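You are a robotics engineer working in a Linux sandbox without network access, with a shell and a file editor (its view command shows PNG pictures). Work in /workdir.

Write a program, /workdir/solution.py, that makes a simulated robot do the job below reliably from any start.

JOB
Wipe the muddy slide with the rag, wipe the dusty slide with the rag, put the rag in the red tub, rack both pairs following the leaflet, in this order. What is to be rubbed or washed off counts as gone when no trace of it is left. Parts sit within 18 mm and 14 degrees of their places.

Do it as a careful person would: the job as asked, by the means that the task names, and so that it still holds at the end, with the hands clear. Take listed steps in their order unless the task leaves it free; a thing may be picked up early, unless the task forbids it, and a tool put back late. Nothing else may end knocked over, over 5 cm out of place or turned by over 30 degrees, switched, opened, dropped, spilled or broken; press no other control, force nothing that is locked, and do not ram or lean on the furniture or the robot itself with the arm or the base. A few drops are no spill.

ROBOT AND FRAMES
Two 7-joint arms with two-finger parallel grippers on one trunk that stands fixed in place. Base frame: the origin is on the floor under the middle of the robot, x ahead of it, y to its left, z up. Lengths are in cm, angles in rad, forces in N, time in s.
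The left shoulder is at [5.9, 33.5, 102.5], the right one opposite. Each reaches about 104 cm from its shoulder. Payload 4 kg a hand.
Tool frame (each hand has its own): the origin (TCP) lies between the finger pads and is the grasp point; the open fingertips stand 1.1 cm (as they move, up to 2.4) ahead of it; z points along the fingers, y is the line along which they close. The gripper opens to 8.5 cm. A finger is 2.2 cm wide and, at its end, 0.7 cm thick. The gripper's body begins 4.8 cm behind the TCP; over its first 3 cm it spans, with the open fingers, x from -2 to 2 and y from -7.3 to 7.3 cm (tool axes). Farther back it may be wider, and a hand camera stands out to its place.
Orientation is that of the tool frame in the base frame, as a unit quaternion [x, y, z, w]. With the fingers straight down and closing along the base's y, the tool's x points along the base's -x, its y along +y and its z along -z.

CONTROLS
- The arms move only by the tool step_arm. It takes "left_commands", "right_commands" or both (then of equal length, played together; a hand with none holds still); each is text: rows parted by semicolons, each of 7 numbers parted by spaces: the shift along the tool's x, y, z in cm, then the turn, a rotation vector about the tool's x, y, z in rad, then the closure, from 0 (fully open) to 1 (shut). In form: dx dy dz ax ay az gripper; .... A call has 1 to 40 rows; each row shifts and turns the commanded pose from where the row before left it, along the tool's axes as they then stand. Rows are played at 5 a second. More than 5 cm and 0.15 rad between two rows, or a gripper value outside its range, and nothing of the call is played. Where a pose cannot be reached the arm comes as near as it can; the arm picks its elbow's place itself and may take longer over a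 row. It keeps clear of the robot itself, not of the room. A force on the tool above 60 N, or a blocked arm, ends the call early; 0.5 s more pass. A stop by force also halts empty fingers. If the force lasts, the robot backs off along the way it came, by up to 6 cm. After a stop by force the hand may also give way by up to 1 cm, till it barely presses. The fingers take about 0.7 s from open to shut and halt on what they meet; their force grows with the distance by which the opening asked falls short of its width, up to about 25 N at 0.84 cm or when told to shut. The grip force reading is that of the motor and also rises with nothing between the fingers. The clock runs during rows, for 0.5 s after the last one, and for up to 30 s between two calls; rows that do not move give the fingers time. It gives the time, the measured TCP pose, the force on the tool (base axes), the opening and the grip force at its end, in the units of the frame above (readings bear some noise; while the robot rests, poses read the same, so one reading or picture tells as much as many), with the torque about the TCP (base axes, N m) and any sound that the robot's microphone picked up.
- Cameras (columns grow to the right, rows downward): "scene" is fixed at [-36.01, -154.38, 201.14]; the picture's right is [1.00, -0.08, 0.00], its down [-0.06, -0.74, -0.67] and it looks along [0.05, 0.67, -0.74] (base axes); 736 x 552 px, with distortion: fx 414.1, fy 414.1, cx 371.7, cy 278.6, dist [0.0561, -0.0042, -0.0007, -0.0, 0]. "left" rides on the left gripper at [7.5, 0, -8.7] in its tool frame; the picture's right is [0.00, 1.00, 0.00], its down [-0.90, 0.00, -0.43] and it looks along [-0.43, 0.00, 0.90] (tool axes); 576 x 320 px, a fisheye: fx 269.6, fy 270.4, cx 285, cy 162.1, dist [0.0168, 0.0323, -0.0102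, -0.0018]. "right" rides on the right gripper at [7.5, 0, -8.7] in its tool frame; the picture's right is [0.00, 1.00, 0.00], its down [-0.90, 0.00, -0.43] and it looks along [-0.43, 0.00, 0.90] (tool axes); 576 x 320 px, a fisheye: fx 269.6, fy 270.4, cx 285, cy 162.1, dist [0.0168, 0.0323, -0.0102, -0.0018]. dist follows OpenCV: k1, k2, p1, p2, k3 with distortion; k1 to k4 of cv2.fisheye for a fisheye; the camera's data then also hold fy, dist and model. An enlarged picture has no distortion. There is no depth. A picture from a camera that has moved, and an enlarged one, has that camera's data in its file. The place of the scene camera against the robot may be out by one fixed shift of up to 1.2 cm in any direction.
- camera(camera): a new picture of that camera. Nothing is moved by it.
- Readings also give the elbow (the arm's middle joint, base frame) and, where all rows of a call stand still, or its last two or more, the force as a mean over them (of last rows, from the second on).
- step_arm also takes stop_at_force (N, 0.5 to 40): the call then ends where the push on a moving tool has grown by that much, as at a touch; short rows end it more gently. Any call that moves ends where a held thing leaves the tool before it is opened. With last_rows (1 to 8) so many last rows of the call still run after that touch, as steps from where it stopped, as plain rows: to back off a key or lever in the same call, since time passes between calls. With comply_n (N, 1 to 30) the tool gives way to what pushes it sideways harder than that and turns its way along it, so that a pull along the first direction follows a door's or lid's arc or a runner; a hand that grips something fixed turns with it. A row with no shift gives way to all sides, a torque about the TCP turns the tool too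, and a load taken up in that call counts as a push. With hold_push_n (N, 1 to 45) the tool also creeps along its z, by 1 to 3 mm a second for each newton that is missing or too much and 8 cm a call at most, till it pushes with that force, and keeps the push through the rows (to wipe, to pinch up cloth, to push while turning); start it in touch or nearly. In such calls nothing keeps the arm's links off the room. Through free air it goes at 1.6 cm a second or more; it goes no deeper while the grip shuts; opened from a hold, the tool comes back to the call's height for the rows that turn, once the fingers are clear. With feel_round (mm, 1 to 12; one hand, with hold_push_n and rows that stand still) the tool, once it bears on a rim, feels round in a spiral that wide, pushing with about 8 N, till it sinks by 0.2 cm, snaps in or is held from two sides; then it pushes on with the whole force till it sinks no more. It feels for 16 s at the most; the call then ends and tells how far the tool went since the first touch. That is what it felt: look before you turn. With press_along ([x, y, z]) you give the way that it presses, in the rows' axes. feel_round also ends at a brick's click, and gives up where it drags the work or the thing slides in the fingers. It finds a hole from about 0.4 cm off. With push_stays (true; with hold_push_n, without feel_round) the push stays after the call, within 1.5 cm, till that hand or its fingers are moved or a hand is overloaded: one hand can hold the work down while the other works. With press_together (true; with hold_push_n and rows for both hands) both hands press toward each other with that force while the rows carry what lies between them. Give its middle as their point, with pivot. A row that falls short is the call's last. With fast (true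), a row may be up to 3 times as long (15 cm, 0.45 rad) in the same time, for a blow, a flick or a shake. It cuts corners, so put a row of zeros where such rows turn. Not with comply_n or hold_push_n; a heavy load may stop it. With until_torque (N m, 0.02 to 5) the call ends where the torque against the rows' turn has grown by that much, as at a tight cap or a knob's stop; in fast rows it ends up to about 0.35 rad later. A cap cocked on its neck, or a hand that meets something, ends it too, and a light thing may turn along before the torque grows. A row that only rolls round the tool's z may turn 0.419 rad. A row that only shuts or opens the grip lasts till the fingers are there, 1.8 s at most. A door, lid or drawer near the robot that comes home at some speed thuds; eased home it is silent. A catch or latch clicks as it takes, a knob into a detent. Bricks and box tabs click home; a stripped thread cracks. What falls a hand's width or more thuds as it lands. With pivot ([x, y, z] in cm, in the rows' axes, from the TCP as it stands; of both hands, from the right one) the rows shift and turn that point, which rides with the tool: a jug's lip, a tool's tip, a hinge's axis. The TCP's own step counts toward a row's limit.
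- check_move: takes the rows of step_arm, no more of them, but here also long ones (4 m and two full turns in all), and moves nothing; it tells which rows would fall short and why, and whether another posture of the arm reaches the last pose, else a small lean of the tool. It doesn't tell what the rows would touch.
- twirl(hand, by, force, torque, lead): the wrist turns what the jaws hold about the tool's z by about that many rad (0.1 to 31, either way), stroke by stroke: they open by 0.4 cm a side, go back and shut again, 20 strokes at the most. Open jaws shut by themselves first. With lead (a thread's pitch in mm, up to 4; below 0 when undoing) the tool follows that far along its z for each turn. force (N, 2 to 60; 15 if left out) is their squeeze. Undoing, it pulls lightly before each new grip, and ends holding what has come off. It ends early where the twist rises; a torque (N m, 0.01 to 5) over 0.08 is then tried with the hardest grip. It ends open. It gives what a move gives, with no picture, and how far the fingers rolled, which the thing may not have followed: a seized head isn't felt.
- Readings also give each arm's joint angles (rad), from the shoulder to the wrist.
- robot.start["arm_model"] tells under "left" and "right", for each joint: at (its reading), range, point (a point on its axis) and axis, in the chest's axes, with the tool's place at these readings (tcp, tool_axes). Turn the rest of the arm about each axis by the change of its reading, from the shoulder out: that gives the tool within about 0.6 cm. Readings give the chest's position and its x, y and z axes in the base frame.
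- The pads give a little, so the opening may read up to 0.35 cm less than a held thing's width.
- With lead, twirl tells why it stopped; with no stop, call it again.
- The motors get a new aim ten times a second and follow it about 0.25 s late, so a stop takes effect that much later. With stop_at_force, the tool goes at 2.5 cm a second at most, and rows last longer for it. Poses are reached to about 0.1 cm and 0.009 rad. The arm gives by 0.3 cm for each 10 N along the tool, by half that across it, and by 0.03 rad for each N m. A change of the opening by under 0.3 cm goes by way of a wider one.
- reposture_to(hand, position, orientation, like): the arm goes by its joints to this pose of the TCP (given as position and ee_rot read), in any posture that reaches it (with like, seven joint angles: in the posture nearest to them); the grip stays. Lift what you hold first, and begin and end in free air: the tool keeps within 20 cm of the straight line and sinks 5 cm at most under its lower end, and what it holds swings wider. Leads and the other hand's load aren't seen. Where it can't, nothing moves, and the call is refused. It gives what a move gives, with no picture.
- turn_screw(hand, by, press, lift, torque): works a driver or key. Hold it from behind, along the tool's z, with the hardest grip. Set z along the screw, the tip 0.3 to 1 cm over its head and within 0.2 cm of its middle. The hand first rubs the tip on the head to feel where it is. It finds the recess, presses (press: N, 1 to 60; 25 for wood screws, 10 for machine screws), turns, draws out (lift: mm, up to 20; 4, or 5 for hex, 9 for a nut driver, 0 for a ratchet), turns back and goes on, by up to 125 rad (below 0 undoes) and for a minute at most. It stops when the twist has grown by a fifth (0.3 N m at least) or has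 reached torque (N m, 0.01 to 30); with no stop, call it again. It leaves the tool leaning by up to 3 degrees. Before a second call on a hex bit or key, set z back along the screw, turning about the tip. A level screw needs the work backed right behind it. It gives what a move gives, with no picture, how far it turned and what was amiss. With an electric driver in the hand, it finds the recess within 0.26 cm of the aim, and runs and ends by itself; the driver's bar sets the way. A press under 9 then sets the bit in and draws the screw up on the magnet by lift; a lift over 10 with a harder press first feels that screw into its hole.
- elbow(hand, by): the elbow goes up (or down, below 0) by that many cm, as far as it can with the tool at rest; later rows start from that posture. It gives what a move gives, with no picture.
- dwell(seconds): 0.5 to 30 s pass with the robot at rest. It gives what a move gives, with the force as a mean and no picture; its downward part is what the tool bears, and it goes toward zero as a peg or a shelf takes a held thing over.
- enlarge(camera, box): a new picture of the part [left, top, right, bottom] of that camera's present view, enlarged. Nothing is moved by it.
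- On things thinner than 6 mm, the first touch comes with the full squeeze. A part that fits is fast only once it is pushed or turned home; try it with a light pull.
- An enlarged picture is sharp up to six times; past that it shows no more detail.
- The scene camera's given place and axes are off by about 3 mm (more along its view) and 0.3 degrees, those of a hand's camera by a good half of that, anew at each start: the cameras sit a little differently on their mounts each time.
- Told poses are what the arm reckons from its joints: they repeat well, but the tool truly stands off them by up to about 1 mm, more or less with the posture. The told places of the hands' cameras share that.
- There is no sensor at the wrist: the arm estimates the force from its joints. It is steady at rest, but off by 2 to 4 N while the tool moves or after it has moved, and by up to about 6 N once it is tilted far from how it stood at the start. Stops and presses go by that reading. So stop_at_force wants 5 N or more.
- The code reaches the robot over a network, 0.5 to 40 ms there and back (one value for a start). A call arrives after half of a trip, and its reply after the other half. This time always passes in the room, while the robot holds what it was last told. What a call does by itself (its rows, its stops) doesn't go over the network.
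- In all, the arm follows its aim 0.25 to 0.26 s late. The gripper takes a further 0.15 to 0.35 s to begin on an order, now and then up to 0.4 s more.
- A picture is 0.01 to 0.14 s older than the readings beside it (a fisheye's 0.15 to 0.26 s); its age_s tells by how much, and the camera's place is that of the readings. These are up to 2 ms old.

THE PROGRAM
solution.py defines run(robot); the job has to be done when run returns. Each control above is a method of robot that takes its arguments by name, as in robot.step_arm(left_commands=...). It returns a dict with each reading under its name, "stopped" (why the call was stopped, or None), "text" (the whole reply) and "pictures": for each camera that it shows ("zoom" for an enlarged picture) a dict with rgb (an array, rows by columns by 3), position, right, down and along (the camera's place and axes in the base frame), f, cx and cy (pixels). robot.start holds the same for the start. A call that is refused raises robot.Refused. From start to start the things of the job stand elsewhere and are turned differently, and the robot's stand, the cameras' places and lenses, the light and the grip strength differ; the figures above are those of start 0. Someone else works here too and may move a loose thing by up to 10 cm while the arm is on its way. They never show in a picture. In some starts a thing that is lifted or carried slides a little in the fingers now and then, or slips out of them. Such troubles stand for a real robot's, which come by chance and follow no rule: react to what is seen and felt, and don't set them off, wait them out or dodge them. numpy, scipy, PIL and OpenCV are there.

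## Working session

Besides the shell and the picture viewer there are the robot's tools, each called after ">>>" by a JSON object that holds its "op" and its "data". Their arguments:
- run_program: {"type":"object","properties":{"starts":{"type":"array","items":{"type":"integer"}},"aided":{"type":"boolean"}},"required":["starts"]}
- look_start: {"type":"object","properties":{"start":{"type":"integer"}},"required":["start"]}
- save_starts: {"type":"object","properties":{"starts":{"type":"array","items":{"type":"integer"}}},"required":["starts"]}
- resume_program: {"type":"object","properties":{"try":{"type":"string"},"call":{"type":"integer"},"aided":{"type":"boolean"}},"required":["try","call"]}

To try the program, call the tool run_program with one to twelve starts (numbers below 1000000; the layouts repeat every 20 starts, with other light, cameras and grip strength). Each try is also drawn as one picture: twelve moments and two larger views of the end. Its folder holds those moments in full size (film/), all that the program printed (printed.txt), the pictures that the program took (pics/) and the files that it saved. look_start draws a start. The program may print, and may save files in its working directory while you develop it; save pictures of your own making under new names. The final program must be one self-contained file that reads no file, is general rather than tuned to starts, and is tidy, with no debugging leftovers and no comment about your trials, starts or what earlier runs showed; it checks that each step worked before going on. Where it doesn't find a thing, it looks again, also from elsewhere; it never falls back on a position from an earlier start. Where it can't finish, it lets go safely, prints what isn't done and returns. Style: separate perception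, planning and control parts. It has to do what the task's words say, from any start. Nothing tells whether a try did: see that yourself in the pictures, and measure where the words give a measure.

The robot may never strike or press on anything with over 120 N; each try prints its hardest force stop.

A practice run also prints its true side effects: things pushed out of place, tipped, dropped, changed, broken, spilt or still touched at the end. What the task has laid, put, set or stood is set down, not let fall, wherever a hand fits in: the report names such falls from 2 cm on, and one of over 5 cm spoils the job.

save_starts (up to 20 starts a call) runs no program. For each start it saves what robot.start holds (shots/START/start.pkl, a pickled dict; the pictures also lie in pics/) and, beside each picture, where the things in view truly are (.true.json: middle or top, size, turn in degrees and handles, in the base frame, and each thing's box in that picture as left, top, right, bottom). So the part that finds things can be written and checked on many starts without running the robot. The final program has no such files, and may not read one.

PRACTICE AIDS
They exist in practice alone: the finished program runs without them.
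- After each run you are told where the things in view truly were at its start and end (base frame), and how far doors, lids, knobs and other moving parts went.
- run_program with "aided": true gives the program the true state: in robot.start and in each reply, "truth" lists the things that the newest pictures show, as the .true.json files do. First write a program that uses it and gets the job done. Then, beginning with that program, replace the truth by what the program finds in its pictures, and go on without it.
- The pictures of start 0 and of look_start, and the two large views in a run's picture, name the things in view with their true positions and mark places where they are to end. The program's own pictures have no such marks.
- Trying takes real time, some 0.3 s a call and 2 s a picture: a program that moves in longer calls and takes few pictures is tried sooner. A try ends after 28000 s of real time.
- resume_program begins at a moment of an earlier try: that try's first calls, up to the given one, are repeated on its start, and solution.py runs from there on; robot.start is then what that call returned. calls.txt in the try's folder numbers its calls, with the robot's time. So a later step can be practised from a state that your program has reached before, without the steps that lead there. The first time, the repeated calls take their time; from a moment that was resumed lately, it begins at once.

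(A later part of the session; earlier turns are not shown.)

View /workdir/pics/v.png

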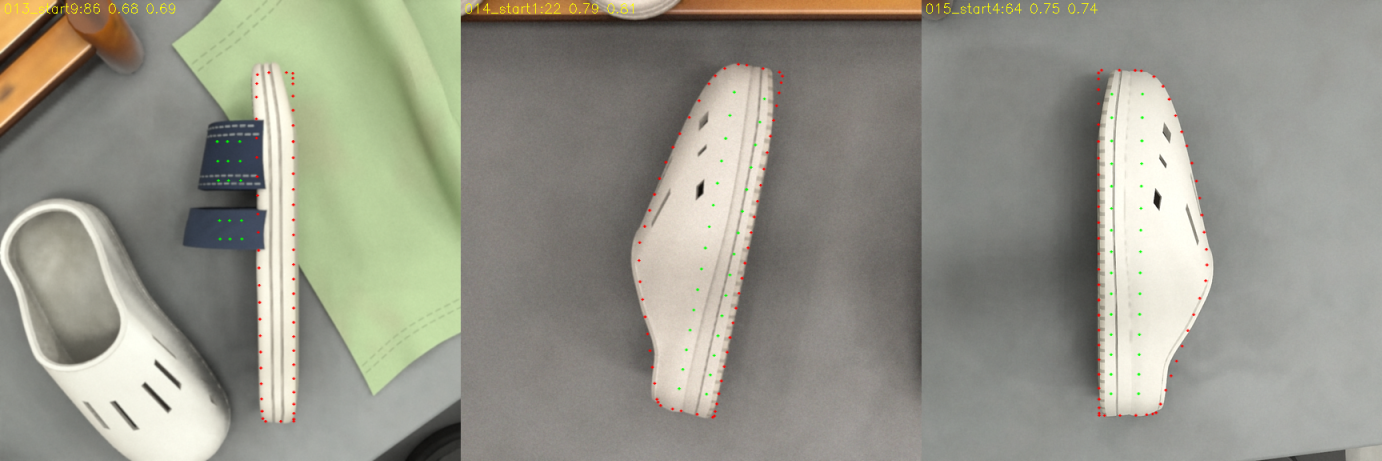

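```bash
cd /workdir/dev; ls; wc -l *.py; cat build.sh
```

```text
a_head.py
b_perception.py
base.py
build.sh
c_planning.py
core.py
d_control.py
e_task.py
geo.py
leaf.py
lg.sh
mont.py
off.py
t1.py
t10.py
t11.py
t12.py
t13.py
t14.py
t15.py
t16.py
t17.py
t18.py
t19.py
t2.py
t20.py
t21.py
t22.py
t3.py
t4.py
t5.py
t6.py
t7.py
t8.py
t9.py
x_drop.py
x_drop2.py
x_dropdata.py
x_grips.py
x_res.py
x_tumble.py
z_debug.py
   145 a_head.py
   593 b_perception.py
    63 base.py
   279 c_planning.py
  1636 core.py
   158 d_control.py
   461 e_task.py
    24 geo.py
    12 leaf.py
    11 mont.py
    51 off.py
    17 t1.py
    17 t10.py
    19 t11.py
    18 t12.py
    52 t13.py
    15 t14.py
    15 t15.py
     6 t16.py
    13 t17.py
    25 t18.py
     9 t19.py
     9 t2.py
    40 t20.py
    14 t21.py
    12 t22.py
    26 t3.py
    31 t4.py
    18 t5.py
    24 t6.py
    13 t7.py
    14 t8.py
     5 t9.py
    18 x_drop.py
     5 x_drop2.py
    19 x_dropdata.py
    21 x_grips.py
     5 x_res.py
    27 x_tumble.py
    87 z_debug.py
  4027 total
#!/bin/bash
# build.sh [final | extra.py]
cd /workdir/dev
cat a_head.py b_perception.py c_planning.py d_control.py e_task.py > core.py
if [ "$1" = final ]; then cp core.py ../solution.py; else cat core.py z_debug.py $1 > ../solution.py; fi
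python -m py_compile ../solution.py && wc -l core.py
```

```bash
cd /workdir/dev; cat a_head.py b_perception.py
```

```text
"""Wipe two slides with a rag, put the rag in the tub and rack slides and clogs as the leaflet shows.

Lengths are in cm, angles in rad and forces in N; places are in the robot's base frame.
A thing's own frame has its origin under its middle and z up; a shoe's x runs from heel to toe.
"""
import copy
import itertools
from dataclasses import dataclass, replace
from functools import lru_cache, partial

import cv2
import numpy as np
from scipy import ndimage
from scipy.interpolate import PchipInterpolator
from scipy.spatial.transform import Rotation

TABLE_TOP = 74.0
DECK_HEIGHT = 4.6
DECK_HALF = np.array([9.5, 18.0])
FOOTBED_HEIGHT = 2.0
TUB_HEIGHT = 4.0
TUB_HALF = np.array([8.0, 8.5])
RAG_HANG = 15.0
FULL_OPENING = 8.5
UP = np.array([0.0, 0.0, 1.0])

# The leaflet's steps: kind of shoe, foot and its place on the stand, toes to the back rail.
LEAFLET = {
    ("slide", "left"): (-1.35, 12.3),
    ("slide", "right"): (-1.35, 4.4),
    ("clog", "left"): (-1.15, -4.25),
    ("clog", "right"): (-1.15, -12.2),
}


# ---------------------------------------------------------------------------------------------
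# Geometry
# ---------------------------------------------------------------------------------------------

class Pose:
    """A rigid frame: position p and rotation matrix R."""

    def __init__(self, p, R=None):
        self.p = np.array(p, float)
        self.R = np.eye(3) if R is None else np.array(R, float)

    def __matmul__(self, other):
        return Pose(self.apply(other.p), self.R @ other.R)

    def apply(self, points):
        return np.asarray(points, float) @ self.R.T + self.p

    def inverse(self):
        return Pose(-self.p @ self.R, self.R.T)

    def shifted(self, by):
        return Pose(self.p + by, self.R)

    def raised(self, by):
        return self.shifted(by * UP)

    def at_height(self, z):
        return self.raised(z - self.p[2])

    @property
    def yaw(self):
        return np.arctan2(self.R[1, 0], self.R[0, 0])

    @property
    def slope(self):
        return np.arccos(np.clip(self.R[2, 2], -1.0, 1.0))


def turn(rotation_vector):
    return Rotation.from_rotvec(rotation_vector).as_matrix()


def upright(x, y, z, yaw):
    return Pose([x, y, z], turn(yaw * UP))


def heading(angle):
    return np.array([np.cos(angle), np.sin(angle), 0.0])


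def wrap(angle):
    return (angle + np.pi) % (2 * np.pi) - np.pi


def unit(vectors):
    return vectors / np.maximum(np.linalg.norm(vectors, axis=-1, keepdims=True), 1e-9)


def ramp(value, low, high):
    return np.clip((value - low) / (high - low), 0.0, 1.0)


def lattice(xs, ys, zs):
    return np.stack(np.meshgrid(xs, ys, zs, indexing="ij"), -1).reshape(-1, 3).astype(float)


def separation(a, b):
    """Distance and angle between two poses."""
    return np.linalg.norm(a.p - b.p), Rotation.from_matrix(a.R.T @ b.R).magnitude()


def trace(corners, spacing):
    """Evenly spaced points of a polyline with its direction at each, as rows of six."""
    corners = np.asarray(corners, float)
    legs = np.diff(corners, axis=0)
    marks = np.r_[0.0, np.cumsum(np.linalg.norm(legs, axis=1))]
    along = np.arange(spacing / 2, marks[-1], spacing)
    leg = np.searchsorted(marks, along) - 1
    return np.c_[corners[leg] + unit(legs[leg]) * (along - marks[leg])[:, None], unit(legs[leg])]


# The hand camera in the tool frame; its axes are the picture's right, down and along.
CAMERA_MOUNT = Pose([7.5, 0.0, -8.75], unit(np.array([[0, 1, 0], [-0.9, 0, -0.43], [-0.43, 0, 0.9]])).T)


def fingertip_lead(opening):
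    """How far the fingertips stand ahead of the TCP; they swing on 5.7 cm links."""
    return np.sqrt(5.7 ** 2 - (opening / 2 - 0.6) ** 2) - 3.25


def hand_parts(opening):
    """Point sets in the tool frame that outline the fingers, their links, the body and the camera."""
    tip = fingertip_lead(opening)

    def finger(side, sections):
        return np.vstack([lattice(np.linspace(-half, half, 5), side * (opening / 2 + np.linspace(inner, outer, 4)),
                                  tip - back) for back, inner, outer, half in sections])

    pad = ((0.0, 0.0, 0.7, 1.1), (1.2, 0.0, 1.35, 1.1), (2.4, 0.0, 1.45, 1.1), (3.7, 0.0, 1.5, 1.1))
    link = ((3.8, 0.0, 1.8, 1.4), (4.4, 0.0, 2.7, 1.9), (5.8, -0.3, 3.2, 2.0), (8.0, -1.5, 3.4, 2.0))
    body = lattice(np.linspace(-5.5, 3.8, 8), np.linspace(-4.2, 4.2, 7), [-8.0, -12.0])
    camera = lattice(np.linspace(6.0, 10.0, 4), np.linspace(-3.0, 3.0, 5), [-7.8, -11.0])
    return [finger(side, part) for part in (pad, link) for side in (1, -1)] + [body, camera]


@lru_cache(maxsize=None)
def hand_outline(opening):
    return np.vstack(hand_parts(opening))


# ---------------------------------------------------------------------------------------------
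# Perception: shapes of the things
# ---------------------------------------------------------------------------------------------

@dataclass(eq=False)
class Shape:
    """What a thing looks like, in its own frame."""

    kind: str
    cue: str                # the colour cue that it shows
    patches: np.ndarray     # points that have this colour
    halo: np.ndarray        # points around it that do not
    channel: str            # the image in which its edges are sought
    edges: np.ndarray       # points and directions, the higher value on their left
    hull: np.ndarray        # points whose silhouette is an edge too
    surface: np.ndarray     # dense points on its top side
    foot: str = ""
    grips: tuple = ()
    rest: Pose = Pose(np.zeros(3))  # how it lies on a level face
    tumbled: tuple = ()     # the same shoe as it looks lying on a side or on its top

    @property
    def name(self):
        return f"{self.foot} {self.kind}".strip()

    def aspect(self, rotation):
        """The look that it has from above when it is turned so."""
        return max((self, *self.tumbled), key=lambda shape: shape.rest.R[2] @ rotation[2])


@dataclass(eq=False)
class Grip:
    """A place at which a shoe can be held."""

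    tips: np.ndarray    # the point between the fingertips
    spin: float         # 0 where the fingers close across the shoe
    width: float
    cost: float
    roll: float = 0.0   # 0 where the fingers come from the shoe's top


def sole_sides(stations):
    """The left and right border of a sole as one smooth function of x."""
    stations = np.array(stations, float)
    return PchipInterpolator(stations[:, 0], stations[:, 1:])


def sole_outline(sides, z, grow=0.0):
    """A sole's border at a height, anticlockwise and moved outward by `grow`."""
    xs = sides.x[0] + (sides.x[-1] - sides.x[0]) * (1 - np.cos(np.linspace(0, np.pi, 60))) / 2
    loop = np.vstack([np.c_[xs, sides(xs)[:, 1]], np.c_[xs, sides(xs)[:, 0]][::-1][1:]])
    border = trace(np.c_[loop, np.full(len(loop), z)], 0.4)
    border[:, :3] += grow * np.cross(border[:, 3:], UP)
    return border


def vault(sides, xs, base, tops, count, span=1.0):
    """Points on an arch that rises from both borders of a sole."""
    across = np.sin(np.linspace(-1, 1, count) * np.pi / 2) * span
    left, right = sides(xs).T[:, :, None]
    y = (left + right) / 2 + (left - right) / 2 * across
    z = base + (np.broadcast_to(tops, len(xs))[:, None] - base) * (1 - np.abs(across) ** 2.8) ** (1 / 2.8)
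    return np.stack(np.broadcast_arrays(np.asarray(xs)[:, None], y, z), -1).reshape(-1, 3)


def reverse(edges):
    return edges * [1, 1, 1, -1, -1, -1]


def sole_grips(sides, xs, height):
    return [Grip(np.array([x, np.mean(sides(x)), height]), 0.0, np.ptp(sides(x)) + 0.3, 0.25 * rank)
            for rank, x in enumerate(xs)]


SLIDE_SIDES = sole_sides([
    (-8.5, 0.05, 0.05), (-8.4, 0.73, -0.63), (-8.05, 1.47, -1.38), (-7.45, 2.13, -2.02), (-6.55, 2.5, -2.4),
    (-4.45, 2.64, -2.3), (-2.1, 2.88, -2.07), (0.0, 2.98, -2.4), (3.0, 3.2, -3.05), (5.0, 2.95, -3.15),
    (6.4, 2.65, -2.98), (7.5, 1.87, -2.38), (8.2, 0.95, -1.6), (8.48, 0.2, -0.9), (8.56, -0.3, -0.3)])
CLOG_SIDES = sole_sides([
    (-8.05, 0.0, 0.0), (-7.95, 0.75, -0.75), (-7.6, 1.65, -1.55), (-7.0, 2.4, -2.3), (-6.0, 2.8, -2.7),
    (-4.0, 2.85, -2.45), (-2.0, 3.15, -2.4), (0.0, 3.2, -2.6), (2.0, 3.3, -3.0), (4.05, 3.25, -3.3),
    (5.55, 3.0, -3.25), (6.55, 2.45, -2.95), (7.35, 1.6, -2.25), (7.9, 0.45, -1.3), (8.05, -0.4, -0.4)])


def left_slide():
    sides, bed = SLIDE_SIDES, FOOTBED_HEIGHT
    seam = sole_outline(sides, bed - 0.05, -0.29)
    bare = (seam[:, 0] < 0.2) | (seam[:, 0] > 6.7)

    def straps(xs, count, span):
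        return vault(sides, xs, bed, np.interp(xs, [0.6, 6.1], [5.6, 4.15]), count, span)

    edges = [reverse(seam[bare])]
    for stitches in (straps([3.72], 9, 0.75), straps([5.69], 9, 0.75)):
        edges += [trace(stitches + [0.21, 0, 0], 0.5), trace(stitches[::-1] - [0.21, 0, 0], 0.5)]
    by_straps = Grip(np.array([3.35, 0.1, 2.7]), np.pi / 2, 5.5, 4.0)
    return Shape(
        kind="slide", foot="left", cue="navy", channel="light",
        patches=np.vstack([sole_outline(sides, bed, -0.8)[bare][::2, :3],
                           straps([0.8, 1.4, 2.0, 3.4, 4.3, 4.7, 5.1], 5, 0.75)]),
        halo=sole_outline(sides, bed, 0.9)[::3, :3],
        edges=np.vstack(edges), hull=np.empty((0, 3)),
        surface=np.vstack([vault(sides, np.arange(-8.45, 8.55, 0.17), bed, bed, 61),
                           straps(np.r_[0.6:2.31:0.17, 3.35:6.1:0.17], 61, 1.0)]),
        grips=(*sole_grips(sides, (-2.2, -3.7, -5.4), 0.45), by_straps))


def left_clog():
    sides = CLOG_SIDES
    crown = PchipInterpolator([-8.1, -6.0, -4.5, -3.0, -1.8, 0.0, 2.3, 4.3, 6.0, 7.3, 8.1],
                              [3.0, 3.05, 3.3, 4.15, 4.75, 5.1, 4.85, 4.3, 3.6, 3.05, 1.95])
    mouth = np.array([
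        (-7.41, 0.02, 3.04), (-7.23, -0.97, 3.04), (-6.68, -1.86, 3.04), (-5.96, -2.12, 3.04), (-4.51, -2.05, 3.27),
        (-3.14, -1.88, 4.08), (-1.81, -1.83, 4.74), (-0.87, -1.77, 5.0), (-0.1, -0.98, 5.03), (0.15, 0.36, 5.03),
        (-0.19, 1.67, 5.03), (-0.94, 2.49, 5.0), (-1.81, 2.61, 4.74), (-3.14, 2.44, 4.08), (-4.51, 2.28, 3.27),
        (-5.96, 2.21, 3.04), (-6.68, 1.93, 3.04), (-7.23, 1.05, 3.04), (-7.41, 0.02, 3.04)])
    vents = (((1.6, 2.26, 4.65), (3.45, 2.25, 4.11)), ((2.27, 0.99, 4.7), (4.2, 0.92, 4.18)),
             ((2.27, -0.85, 4.7), (4.2, -1.1, 4.18)), ((1.6, -1.96, 4.65), (3.45, -2.26, 4.11)))
    edges = [reverse(trace(mouth, 0.4))]
    for vent in map(np.array, vents):
        edges += [trace(vent + [0, 0.15, 0], 0.4), trace(vent[::-1] - [0, 0.15, 0], 0.4)]
    xs, front = np.arange(-8.0, 8.01, 0.17), np.array([0.6, 1.3, 2.6, 3.9, 4.8, 5.6, 6.4])
    surface = vault(sides, xs, 1.7, crown(xs), 61)
    collar = trace(mouth, 1.0)
    by_wall = [Grip(np.array([-2.8, y, 2.4]), spin, 0.6, 4.0) for y, spin in ((-2.13, -0.1), (2.75, 0.1))]
    return Shape(
        kind="clog", foot="left", cue="white", channel="light",
        patches=vault(sides, front, 1.7, crown(front), 7, 0.7),
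        halo=np.vstack([sole_outline(sides, 2.0, 1.1)[::3, :3], lattice([-4.5, -3, -1.5], [-0.8, 0.3, 1.4], 3.8)]),
        edges=np.vstack(edges),
        hull=np.vstack([surface[::7], sole_outline(sides, 0.4)[:, :3],
                        collar[:, :3] + 0.5 * np.cross(collar[:, 3:], UP)]),
        surface=surface, grips=(*sole_grips(sides, (-3.2, -1.8, -4.8), 0.7), *by_wall))


def mirrored(shape):
    flip = np.array([1.0, -1.0, 1.0])
    return Shape(shape.kind, shape.cue, shape.patches * flip, shape.halo * flip, shape.channel,
                 reverse(shape.edges * np.r_[flip, flip]), shape.hull * flip, shape.surface * flip,
                 "right", tuple(replace(grip, tips=grip.tips * flip, spin=-grip.spin) for grip in shape.grips))


def with_tumbles(shape, pitch):
    """Add the looks and grips of a fallen shoe; on its top it lies with this pitch."""
    length, half_width, top = np.abs(shape.surface).max(0)
    sole = cv2.convexHull(shape.surface[:, :2].astype(np.float32))[:, 0]
    sole = trace(np.c_[np.vstack([sole, sole[:1]]), np.full(len(sole) + 1, 0.2)], 0.5)[:, :3]
    whole = replace(shape, edges=np.empty((0, 6)), hull=np.vstack([shape.hull, sole, sole + 1.6 * UP]))
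    xs = np.arange(-7.0, 7.1, 1.0)
    if shape.kind == "slide":
        patches, halo = lattice([1, 1.9, 3.8, 4.7, 5.6], 0, [2.8, 3.4, 3.9]), lattice(xs[:7], 0, [3.5, 4.5])
    else:
        patches, halo = lattice(xs, 0, [0.8, 2.2]), lattice([-7, -6, -5, 6, 7], 0, 4.6)
    halo = np.vstack([halo, lattice(xs, 0, [-1, top + 1]), lattice([-length - 1, length + 1], 0, [0.5, 1.5])])
    looks = [replace(whole, patches=patches, halo=halo, rest=Pose((half_width - 0.1) * UP, turn([roll, 0, 0])))
             for roll in (np.pi / 2, -np.pi / 2)]
    over = turn([0, pitch, 0]) @ turn([np.pi, 0, 0])
    looks.append(replace(whole, cue="white", patches=sole[::3] * [0.8, 0.6, 0], halo=sole[::3] * [1.12, 1.3, 0],
                         rest=Pose(-(shape.surface @ over[2]).min() * UP, over)))
    grips = [Grip(np.array([1.3, 1.3 * side, top / 2 - 0.05]), 0.0, top - 0.1, 0.0, side * np.pi / 2)
             for side in (1, -1)]
    grips.append(replace(shape.grips[0], tips=np.r_[shape.grips[0].tips[:2], 2.5], roll=np.pi))
    return replace(shape, tumbled=tuple(looks), grips=(*shape.grips, *grips))


def underside(shape):
    return shape.surface[::5] * [1, 1, 0]


def bulk(shape):
    return np.vstack([shape.surface[::5], underside(shape)])


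def rectangle(half_x, half_y, z):
    return [(x * half_x, y * half_y, z) for x, y in ((-1, -1), (1, -1), (1, 1), (-1, 1), (-1, -1))]


SLAT_PITCH = 2.28


def shoe_stand():
    deck, across = DECK_HEIGHT, np.arange(-18.6, 18.7, 0.2)
    slats, along = -8.7 + SLAT_PITCH * np.arange(8), np.linspace(-16, 16, 9)
    borders = [trace(rail, 0.6) for rail in ([(9.55, -16, 9.5), (9.55, 16, 9.5)], [(-7, -18.3, 4), (6, -18.3, 4)],
                                             [(6, 18.3, 4), (-7, 18.3, 4)])]
    for x in slats:
        corners = np.array(rectangle(0.86, 17.15, deck)) + [x, 0, 0]
        borders += [trace(corners[side:side + 2], (0.5, 2.0)[side % 2]) for side in range(4)]
    for (x, top), y in itertools.product(((-8.7, 6.0), (8.7, 10.0)), (-17.7, 17.7)):
        outward = np.arctan2(y, 0.5 * x)
        borders.append(trace([(x, y, top) + 0.95 * heading(a) for a in outward + np.linspace(-1.2, 1.2, 9)], 0.15))
    return Shape(
        kind="stand", cue="wood", channel="timber",
        patches=np.vstack([lattice(slats, along, deck), lattice(8.7, np.linspace(-17, 17, 24), 9.5),
                           lattice(np.linspace(-8.7, 8, 12), [-17.7, 17.7], 4.2)]),
        halo=np.vstack([lattice([-10.4, -11.1], along, deck), lattice([10.4, 11.0], along, 9.5),
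                        lattice(np.linspace(-7, 6, 10), [-19.4, 19.4], 4.0)]),
        edges=np.vstack(borders), hull=np.empty((0, 3)),
        surface=np.vstack([lattice(np.arange(-9.4, 9.5, 0.2), across, deck),
                           lattice(np.arange(8.0, 9.7, 0.2), across, 10.0),
                           lattice(np.arange(-9.7, -7.7, 0.2), across[np.abs(across) > 16.7], 6.0)]))
< truncated lines 347-446 >
...solids, clear.shape)}
        return view

    def in_frame(self, frame):
        """The same view, for places that are given in another frame."""
        view = copy.copy(self)
        view.camera = frame.inverse() @ self.camera
        return view

    def project(self, points):
        return to_pixels(self.picture, self.camera, points)

    def read(self, name, pixels):
        """An image's values at these pixels; 0 outside the picture."""
        return ndimage.map_coordinates(self.images[name], [pixels[..., 1], pixels[..., 0]], order=1)

    def sample(self, name, points):
        return self.read(name, self.project(points))

    def pixels_per_cm(self, points):
        return self.picture["f"] / np.linalg.norm(points - self.camera.p, axis=-1)


# ---------------------------------------------------------------------------------------------
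# Perception: finding rigid things
# ---------------------------------------------------------------------------------------------

@dataclass(eq=False)
class Sighting:
    shape: Shape
    pose: Pose
    match: float    # share of the edges in view that lie where the shape has them
    seen: float     # share of the edges that are in view
    colour: float   # how well the colours fit

    @property
    def is_tumbled(self):
        return self.shape.aspect(self.pose.R) is not self.shape

    @property
    def score(self):
        return self.match * ramp(self.colour, 0.0, 0.25)


def colour_scores(view, shape, rotation, positions):
    """How well the colours fit the shape at each of the positions."""
    def mean_cue(points):
        pixels = view.project(positions[:, None] + points @ rotation.T)
        clear = view.read("clear", pixels)
        return (view.read(shape.cue, pixels) * clear).sum(1) / np.maximum(clear.sum(1), 0.6 * len(points))

    shape = shape.aspect(rotation)
    return mean_cue(shape.patches) - 0.8 * mean_cue(shape.halo)


def visible_edges(view, shape, pose):
    """The shape's edges together with its silhouette as this camera sees it."""
    shape = shape.aspect(pose.R)
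    if not len(shape.hull):
        return shape.edges
    pixels = np.clip(view.project(pose.apply(shape.hull)), -2e4, 2e4).astype(np.float32)
    order = cv2.convexHull(pixels, clockwise=True, returnPoints=False).ravel()
    return np.vstack([shape.edges, trace(shape.hull[np.r_[order, order[0]]], 0.8)])


def edge_profiles(view, shape, pose, edges, reach):
    """The image's step across each edge, at offsets of up to `reach` from where the edge should be."""
    points = pose.apply(edges[:, :3])
    pixels = view.project(points)
    along = unit(view.project(pose.apply(edges[:, :3] + 0.05 * edges[:, 3:])) - pixels)
    leftward = along[:, ::-1] * [1, -1] * view.pixels_per_cm(points)[:, None]
    offsets = np.linspace(-reach, reach, 25)
    half = max(0.09, 1.2 / np.median(view.pixels_per_cm(points)))
    high, low = (pixels[:, None] + (offsets + s)[:, None] * leftward[:, None] for s in (half, -half))
    clear = (view.read("clear", high) > 0.99) & (view.read("clear", low) > 0.99)
    steps = (view.read(shape.channel, high) - view.read(shape.channel, low)) * clear
    return pixels, leftward, offsets, steps, clear[:, 12]


# Leeway of a pose in shift and turn: on a known support, level at any height, and lying anyhow.
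RESTING = np.array([3.0, 3.0, 1e-3, 1e-4, 1e-4, 0.5])
LEVEL = np.array([3.0, 3.0, 0.5, 1e-4, 1e-4, 0.5])
LOOSE = np.array([3.0, 3.0, 3.0, 0.3, 0.4, 0.5])


def edge_pulls(view, shape, pose, reach):
    """For each edge point: how far off the picture's edge is, how strong it is, and how the pose moves the point."""
    edges = visible_edges(view, shape, pose)
    pixels, leftward, offsets, steps, _ = edge_profiles(view, shape, pose, edges, reach)
    best = np.argmax(steps * (1 - 0.5 * np.abs(offsets) / reach), axis=1)
    arms = edges[:, :3] @ pose.R.T
    moves = (view.project(pose.p + arms + 1e-3 * np.eye(3)[:, None]) - pixels) / 1e-3
    slopes = ((moves * leftward).sum(2) / (leftward ** 2).sum(1).clip(1e-9)).T
    return offsets[best], ramp(steps[np.arange(len(best)), best], 0.04, 0.2), np.c_[slopes, np.cross(arms, slopes)]


def align(view, shape, pose, freedom=RESTING, within=1.0):
    """Draw a pose onto the edges that a view shows `within` a distance."""
    for reach in np.geomspace(within, 0.15, 7):
        offsets, strength, slopes = edge_pulls(view, shape, pose, reach)
        change = np.zeros(6)
        for spread in (reach, reach / 2, reach / 3):
            weighted = slopes.T * strength / (1 + ((offsets - slopes @ change) / spread) ** 2) ** 2
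            change = np.linalg.solve(weighted @ slopes + np.diag((0.6 / freedom) ** 2), weighted @ offsets)
        pose = Pose(pose.p + change[:3], turn(change[3:]) @ pose.R)
    _, _, offsets, steps, clear = edge_profiles(view, shape, pose, visible_edges(view, shape, pose), 0.3)
    miss = np.abs(offsets[np.argmax(steps, axis=1)])
    hits = ramp(steps.max(1), 0.04, 0.14) * (1 - ramp(miss, 0.08, 0.28)) * clear
    colour = colour_scores(view, shape, pose.R, pose.p[None])[0]
    return Sighting(shape, pose, hits.sum() / max(clear.sum(), 15), clear.mean(), colour)


def best_aligned(view, starts, freedom=RESTING):
    return max((align(view, shape, pose, freedom) for shape, pose in starts), key=lambda sighting: sighting.score)


def likely_poses(view, shape, centre, radius, support):
    """Resting poses near a place that colours and edges speak for, best first; `support` gives heights under points."""
    span = np.arange(-radius, radius + 0.1, 0.9)
    positions = lattice(centre[0] + span, centre[1] + span, 0)
    positions = positions[np.linalg.norm(positions[:, :2] - centre[:2], axis=1) <= radius]
    positions[:, 2] = support(positions) + shape.rest.p[2]
    probes, middle = shape.patches[::len(shape.patches) // 8], shape.patches.mean(0)
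    ranked = []
    for yaw in np.radians(np.arange(0, 360, 12) if shape.foot else np.arange(-40, 41, 8)):
        rotation = turn(yaw * UP) @ shape.rest.R
        trials = positions[view.sample(shape.cue, positions[:, None] + probes @ rotation.T).mean(1) > 0.4]
        scores = colour_scores(view, shape, rotation, trials)
        while len(scores) and scores.max() > 0.25:
            best = trials[np.argmax(scores)]
            ranked.append((scores.max(), Pose(best, rotation)))
            scores[np.linalg.norm(trials - best, axis=1) < 4.0] = 0.0
    poses, sightings = [pose for _, pose in sorted(ranked, key=lambda entry: -entry[0])], []
    while poses and len(sightings) < 7:
        here = [pose for pose in poses if np.linalg.norm(pose.apply(middle) - poses[0].apply(middle)) < 4.0]
        sightings.append(best_aligned(view, [(shape, pose) for pose in here]))
        poses = [pose for pose in poses if pose not in here]
    return [sighting.pose for sighting in sorted(sightings, key=lambda sighting: -sighting.match * sighting.colour)]


def identify(view, shape, guess):
    """The best sighting near a guess."""
    if shape.foot:
        return (identify_shoe if shape.aspect(guess.R) is shape else identify_tumbled)(view, shape, guess)
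    return identify_stand(view, guess) if shape is STAND else align(view, shape, align(view, shape, guess).pose)


def along_sight(view, pose, point, height):
    """The pose at another height, with a point of its frame still showing at the same place in the view."""
    sight = pose.apply(point) - view.camera.p
    return pose.shifted(sight * (height - pose.p[2]) / sight[2])


def identify_shoe(view, shape, guess):
    """Of either foot and either way round; leaning on something if it does not look like resting level."""
    feet, starts, pivot = [SHOES[shape.kind, foot] for foot in ("left", "right")], [(shape, guess)], Pose(3.0 * UP)
    for shoe, rotation in itertools.product(feet, (guess.R, guess.R @ turn(np.pi * UP))):
        trials = guess.apply(lattice(np.arange(-4, 4.1, 0.5), np.arange(-1, 1.1, 0.5), 0))
        best = trials[np.argmax(colour_scores(view, shoe, rotation, trials))]
        starts += [(shoe, Pose(best + shift * rotation[:, 0], rotation)) for shift in (-1.2, 0.0, 1.2)]

    def settled(starts, freedom):
        pose = best_aligned(view, starts, freedom).pose
        turned = [pose @ upright(0, 0, 0, yaw) for yaw in (0, -0.13, 0.13)]
        return best_aligned(view, itertools.product(feet, turned), freedom)

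    level = settled(starts, RESTING)
    level = align(view, level.shape, level.pose, LEVEL, within=0.6)
    level.pose = along_sight(view, level.pose, pivot.p, guess.p[2])
    if guess.slope < 0.02 and not 0.2 < level.score < 0.85:
        return level
    leans = [level.pose @ Pose(pivot.p, turn(lean)) @ pivot.inverse()
             for lean in lattice([-0.35, 0, 0.35], [-0.45, 0, 0.45], 0)]
    starts = [along_sight(view, pose, pivot.p, TABLE_TOP + height) for pose in leans for height in (1.5, 4.5, 7.5)]
    leaning = settled(itertools.product(feet, [guess, *starts]), LOOSE)
    return leaning if guess.slope >= 0.02 or leaning.score > max(level.score + 0.12, 0.74) else level


def identify_tumbled(view, shape, guess):
    """On either side or on its top, and either way round."""
    support, starts = guess.p[2] - shape.aspect(guess.R).rest.p[2], []
    for look, yaw, shift in itertools.product(shape.tumbled, (0.0, np.pi), lattice([-1, 0, 1], [-0.7, 0, 0.7], 0)):
        middle = upright(*guess.apply(2.5 * UP)[:2], support, guess.yaw + yaw)
        starts.append((shape, middle @ look.rest.shifted(shift - look.rest.apply(2.5 * UP) * [1, 1, 0])))
    return best_aligned(view, starts)


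def identify_stand(view, guess):
    """The slats give the stand's turn and place to within their pitch; its outline tells which slat is which."""
    points, inward = STAND.edges[:, :3], 0.3 * np.cross(UP, STAND.edges[:, 3:])

    def contrast(pose):
        steps = view.sample("timber", pose.apply(points + inward)) - view.sample("timber", pose.apply(points - inward))
        return (np.clip(steps, -0.5, 0.5) * view.sample("clear", pose.apply(points))).sum()

    def colour(pose):
        return colour_scores(view, STAND, pose.R, pose.p[None])[0]

    def best(measure, start, xs=0, ys=0, yaws=0):
        return max((start @ upright(x, y, 0.0, yaw) for x, y, yaw in lattice(xs, ys, yaws)), key=measure)

    sought = best(contrast, guess, xs=np.arange(-1.2, 1.1, 0.3), yaws=np.arange(-0.2, 0.21, 0.02))
    sought = best(colour, sought, xs=SLAT_PITCH * np.arange(-3, 4), ys=np.arange(-4, 4.1, 0.8))
    sought = best(contrast, sought, ys=np.arange(-1.6, 1.7, 0.2))
    stand = best_aligned(view, [(STAND, guess), (STAND, sought)], LEVEL)
    return replace(stand, pose=along_sight(view, stand.pose, DECK_HEIGHT * UP, TABLE_TOP))


def slide_in_fingers(before, now, shape, hold):
    """How far a held shoe has slid along the pads between two views, both in the frame that it had in the first."""
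    points = np.vstack([shape.surface, shape.hull])
    points = points[np.argsort(np.linalg.norm(points - before.camera.p, axis=1))]
    points = points[np.unique(before.project(points) // 4, axis=0, return_index=True)[1]]
    points = points[before.sample("clear", points) > 0.99]
    pattern = unit(before.sample("texture", points))
    axes = np.array([np.cross(hold.R[:, 1], UP), hold.R[:, 1], UP])
    shifts = lattice(np.arange(-2.5, 2.55, 0.1), [-0.15, 0.0, 0.15], [0.0, -0.3, -0.6])
    likeness = np.array([pattern @ unit(now.sample("texture", points + shift)) for shift in shifts @ axes])
    best = np.argmax(likeness - 0.05 * np.abs(shifts).sum(1))
    return axes[0] * (shifts[best, 0] if likeness[best] > 0.22 else 0.0)


def has_white_sole(view, slide):
    """Whether a light rim runs round the footbed, which a bare spare footbed lacks."""
    seam = slide.shape.edges[slide.shape.edges[:, 2] <= FOOTBED_HEIGHT]

    def outside(name, offset):
        return view.sample(name, slide.pose.apply(seam[:, :3] - offset * np.cross(seam[:, 3:], UP)))

    clear = outside("clear", 0.0) > 0.99
    rim = np.max([outside("light", offset) for offset in (0.12, 0.22, 0.32)], axis=0)
    return clear.sum() > 10 and np.median((rim - outside("light", 0.75))[clear]) > 0.03


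# ---------------------------------------------------------------------------------------------
# Perception: stains and the rag
# ---------------------------------------------------------------------------------------------

@dataclass(eq=False)
class Stain:
    strength: float     # how much warmer it is than the navy footbed
    centre: np.ndarray  # in the slide's frame
    seen: float         # share of the heel's bed that is in view


def find_stain(view, slide):
    """The dirt on the open part of a slide's footbed."""
    xs = np.arange(-7.5, -0.3, 0.12)
    left, right = SLIDE_SIDES(xs).T[:, :, None]
    y = (left + right) / 2 + ((left - right) / 2 - 0.85) * np.linspace(-1, 1, 29)
    mirror = 1 if slide.shape.foot == "left" else -1
    points = np.stack(np.broadcast_arrays(xs[:, None], mirror * y, FOOTBED_HEIGHT), -1)
    clear = ndimage.minimum_filter(view.sample("clear", slide.pose.apply(points)), 7) > 0.99
    if clear.mean() < 0.2:
        return Stain(0.0, points.mean((0, 1)), 0.0)
    warmth = ndimage.gaussian_filter(view.sample("warmth", slide.pose.apply(points)), 2.0)[clear]
    shading = np.c_[points[clear][:, :2], np.ones(clear.sum())]
    warmth = warmth - shading @ np.linalg.lstsq(shading, warmth, rcond=None)[0]
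    clean, dirty = np.percentile(warmth, [10, 92])
    return Stain(dirty - clean, points[clear][warmth >= (clean + dirty) / 2].mean(0), clear.mean())


@dataclass(eq=False)
class Cloth:
    cells: np.ndarray   # the places that it covers, seen from above
    core: np.ndarray    # those that lie well within it, the most central first

    @property
    def middle(self):
        return self.core[0]


def find_rag(view, centre, radius):
    """The largest green patch about a place, taken to lie at that place's height."""
    step = 0.4
    span = np.arange(-radius, radius, step)
    cells = lattice(centre[0] + span, centre[1] + span, centre[2]).reshape(len(span), len(span), 3)
    labels, count = ndimage.label(ndimage.uniform_filter(view.sample("green", cells), 3) > 0.5)
    areas = np.bincount(labels.ravel())[1:] * step ** 2
    if count == 0 or areas.max() < 20:
        return None
    covered = labels == 1 + np.argmax(areas)
    depth = ndimage.distance_transform_edt(ndimage.binary_fill_holes(ndimage.binary_closing(covered, iterations=2)))
    core = cells[depth >= min(0.7 * depth.max(), 1.6 / step)]
    return Cloth(cells[covered], core[np.argsort(np.linalg.norm(core - cells[covered].mean(0), axis=1))])


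def rag_share_below(view, tool):
    """How much of the space under the fingertips shows the rag."""
    points = tool.apply([0, 0, fingertip_lead(0.0)]) + lattice([-1.5, 0, 1.5], [-1.5, 0, 1.5], [-2, -3.5, -5, -6.5])
    return view.sample("green", points).sum() / max(view.sample("past fingers", points).sum(), 1.0)
```

```bash
cd /workdir/dev; sed -n 200,305p b_perception.py
```

```text
                           lattice(np.arange(8.0, 9.7, 0.2), across, 10.0),
                           lattice(np.arange(-9.7, -7.7, 0.2), across[np.abs(across) > 16.7], 6.0)]))


def red_tub():
    corner = [np.r_[np.sign(heading(a)[:2]) * (TUB_HALF - 2.2), 0] + 2.2 * heading(a)
              for a in np.arange(0.01, 2 * np.pi + 0.1, np.pi / 16)]
    rim = np.array(corner) + TUB_HEIGHT * UP
    return Shape(
        kind="tub", cue="red", channel="red",
        patches=lattice(np.linspace(-6.3, 6.3, 7), np.linspace(-6.8, 6.8, 7), TUB_HEIGHT),
        halo=trace(rectangle(*(TUB_HALF + 2.0), 2.5), 2.0)[:, :3],
        edges=np.empty((0, 6)), hull=np.vstack([rim, rim * [0.96, 0.96, 0.1]]),
        surface=np.vstack([lattice(np.arange(-7, 7, 0.18), np.arange(-7.5, 7.5, 0.18), 0.4),
                           *(trace(rim * [scale, scale, 1], 0.15)[:, :3] for scale in (1.0, 0.98, 0.96))]))


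SHOES = {(shape.kind, shape.foot): with_tumbles(shape, pitch)
         for left, pitch in ((left_slide(), -0.38), (left_clog(), 0.26)) for shape in (left, mirrored(left))}
STAND = shoe_stand()
TUB = red_tub()


# ---------------------------------------------------------------------------------------------
# Perception: pictures
# ---------------------------------------------------------------------------------------------

def log_colours(rgb):
    """Log brightness, and red and blue as log ratios to green."""
    logs = np.log(cv2.GaussianBlur(np.asarray(rgb, np.float32), (0, 0), 0.9) + 8.0)
    return logs[..., 1], logs[..., 0] - logs[..., 1], logs[..., 2] - logs[..., 1]


def colour_cast(picture):
    """A camera's cast, taken from the bluest large patch of near-grey: the table."""
    light, red, blue = (image[::3, ::3] for image in log_colours(picture["rgb"]))
    pixels = np.stack([red, blue], -1)[(light > 4.2) & (light < 5.45)]
    casts = lattice(np.arange(-0.14, 0.141, 0.02), np.arange(-0.14, 0.141, 0.02), 0)[:, :2]
    counts = np.array([(np.abs(pixels - cast).max(1) < 0.02).sum() for cast in casts])
    common = casts[counts >= 0.2 * counts.max()]
    cast = common[np.argmax(common[:, 1] - common[:, 0])]
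    for _ in range(3):
        close = np.abs(pixels - cast).max(1) < 0.03
        cast = pixels[close].mean(0) if close.any() else np.zeros(2)
    return cast


def camera_pose(picture):
    return Pose(picture["position"], np.c_[picture["right"], picture["down"], picture["along"]])


def to_pixels(picture, camera, points):
    """Where points show through a picture's lens from a camera pose."""
    local = (np.asarray(points, float) - camera.p) @ camera.R
    flat = local[..., :2] / np.maximum(local[..., 2:], 0.05)
    if picture.get("model") == "fisheye":
        radius = np.maximum(np.linalg.norm(flat, axis=-1, keepdims=True), 1e-9)
        angle = np.arctan(radius)
        flat = flat * angle * np.polyval([*picture["dist"][::-1], 1], angle ** 2) / radius
    return flat * [picture["f"], picture.get("fy", picture["f"])] + [picture["cx"], picture["cy"]]


class View:
    """A hand camera's picture with its geometry and its colour cues, each between 0 and 1."""

    def __init__(self, picture, cast, opening):
        self.picture = picture
        self.camera = camera_pose(picture)
        light, red, blue = log_colours(picture["rgb"])
        red, blue = red - np.float32(cast[0]), blue - np.float32(cast[1])
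        lit = ramp(light, 3.0, 3.3)
        green = ramp(-2 * red - blue, 0.12, 0.24) * (1 - ramp(red, 0.06, 0.12)) * ramp(-blue, 0.06, 0.14) * lit
        wood = ramp(red, 0.12, 0.24) * (1 - ramp(red + 0.5 * blue, 0.4, 0.55))
        tool = self.camera @ CAMERA_MOUNT.inverse()
        past_fingers = self._past([tool.apply(part) for part in hand_parts(opening)[:4]], light.shape)
        clear = past_fingers * (cv2.blur(green, (9, 9)) < 0.3)
        grey = 1 - ramp(np.hypot(red - 0.015, blue + 0.025), 0.07, 0.12)
        greys = light[(grey > 0.5) & (clear > 0)]
        brightest = np.percentile(greys, 97) if greys.size else light.max()
        self.images = {
            "past fingers": past_fingers, "clear": clear, "light": light, "warmth": red - blue,
            "texture": np.tanh((cv2.GaussianBlur(light, (0, 0), 2.2) - cv2.GaussianBlur(light, (0, 0), 5.0)) / 0.08),
            "green": green * past_fingers,
            "navy": ramp(blue - red, 0.09, 0.18) * lit,
            "white": grey * ramp(light - brightest, -0.36, -0.18),
            "red": ramp(red + 0.5 * blue, 0.35, 0.5),
            "wood": wood, "timber": wood * np.maximum(light - 3.0, 0.0),
        }

    def _past(self, solids, size):
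        """1 where the view is not blocked by these solids, each given by points that outline it."""
        free = np.ones(size, np.float32)
        for points in solids:
            pixels = np.clip(self.project(points), -2e4, 2e4).astype(np.int32)
            cv2.fillConvexPoly(free, cv2.convexHull(pixels), 0.0)
        return cv2.erode(free, np.ones((9, 9), np.uint8))

    def behind(self, sightings):
        """The same view, with what these things cover counted as hidden."""
        solids = [each.pose.apply(bulk(each.shape)) for each in sightings]
        view, clear = copy.copy(self), self.images["clear"]
        view.images = {**self.images, "clear": clear * self._past(solids, clear.shape)}
        return view

    def in_frame(self, frame):
        """The same view, for places that are given in another frame."""
```

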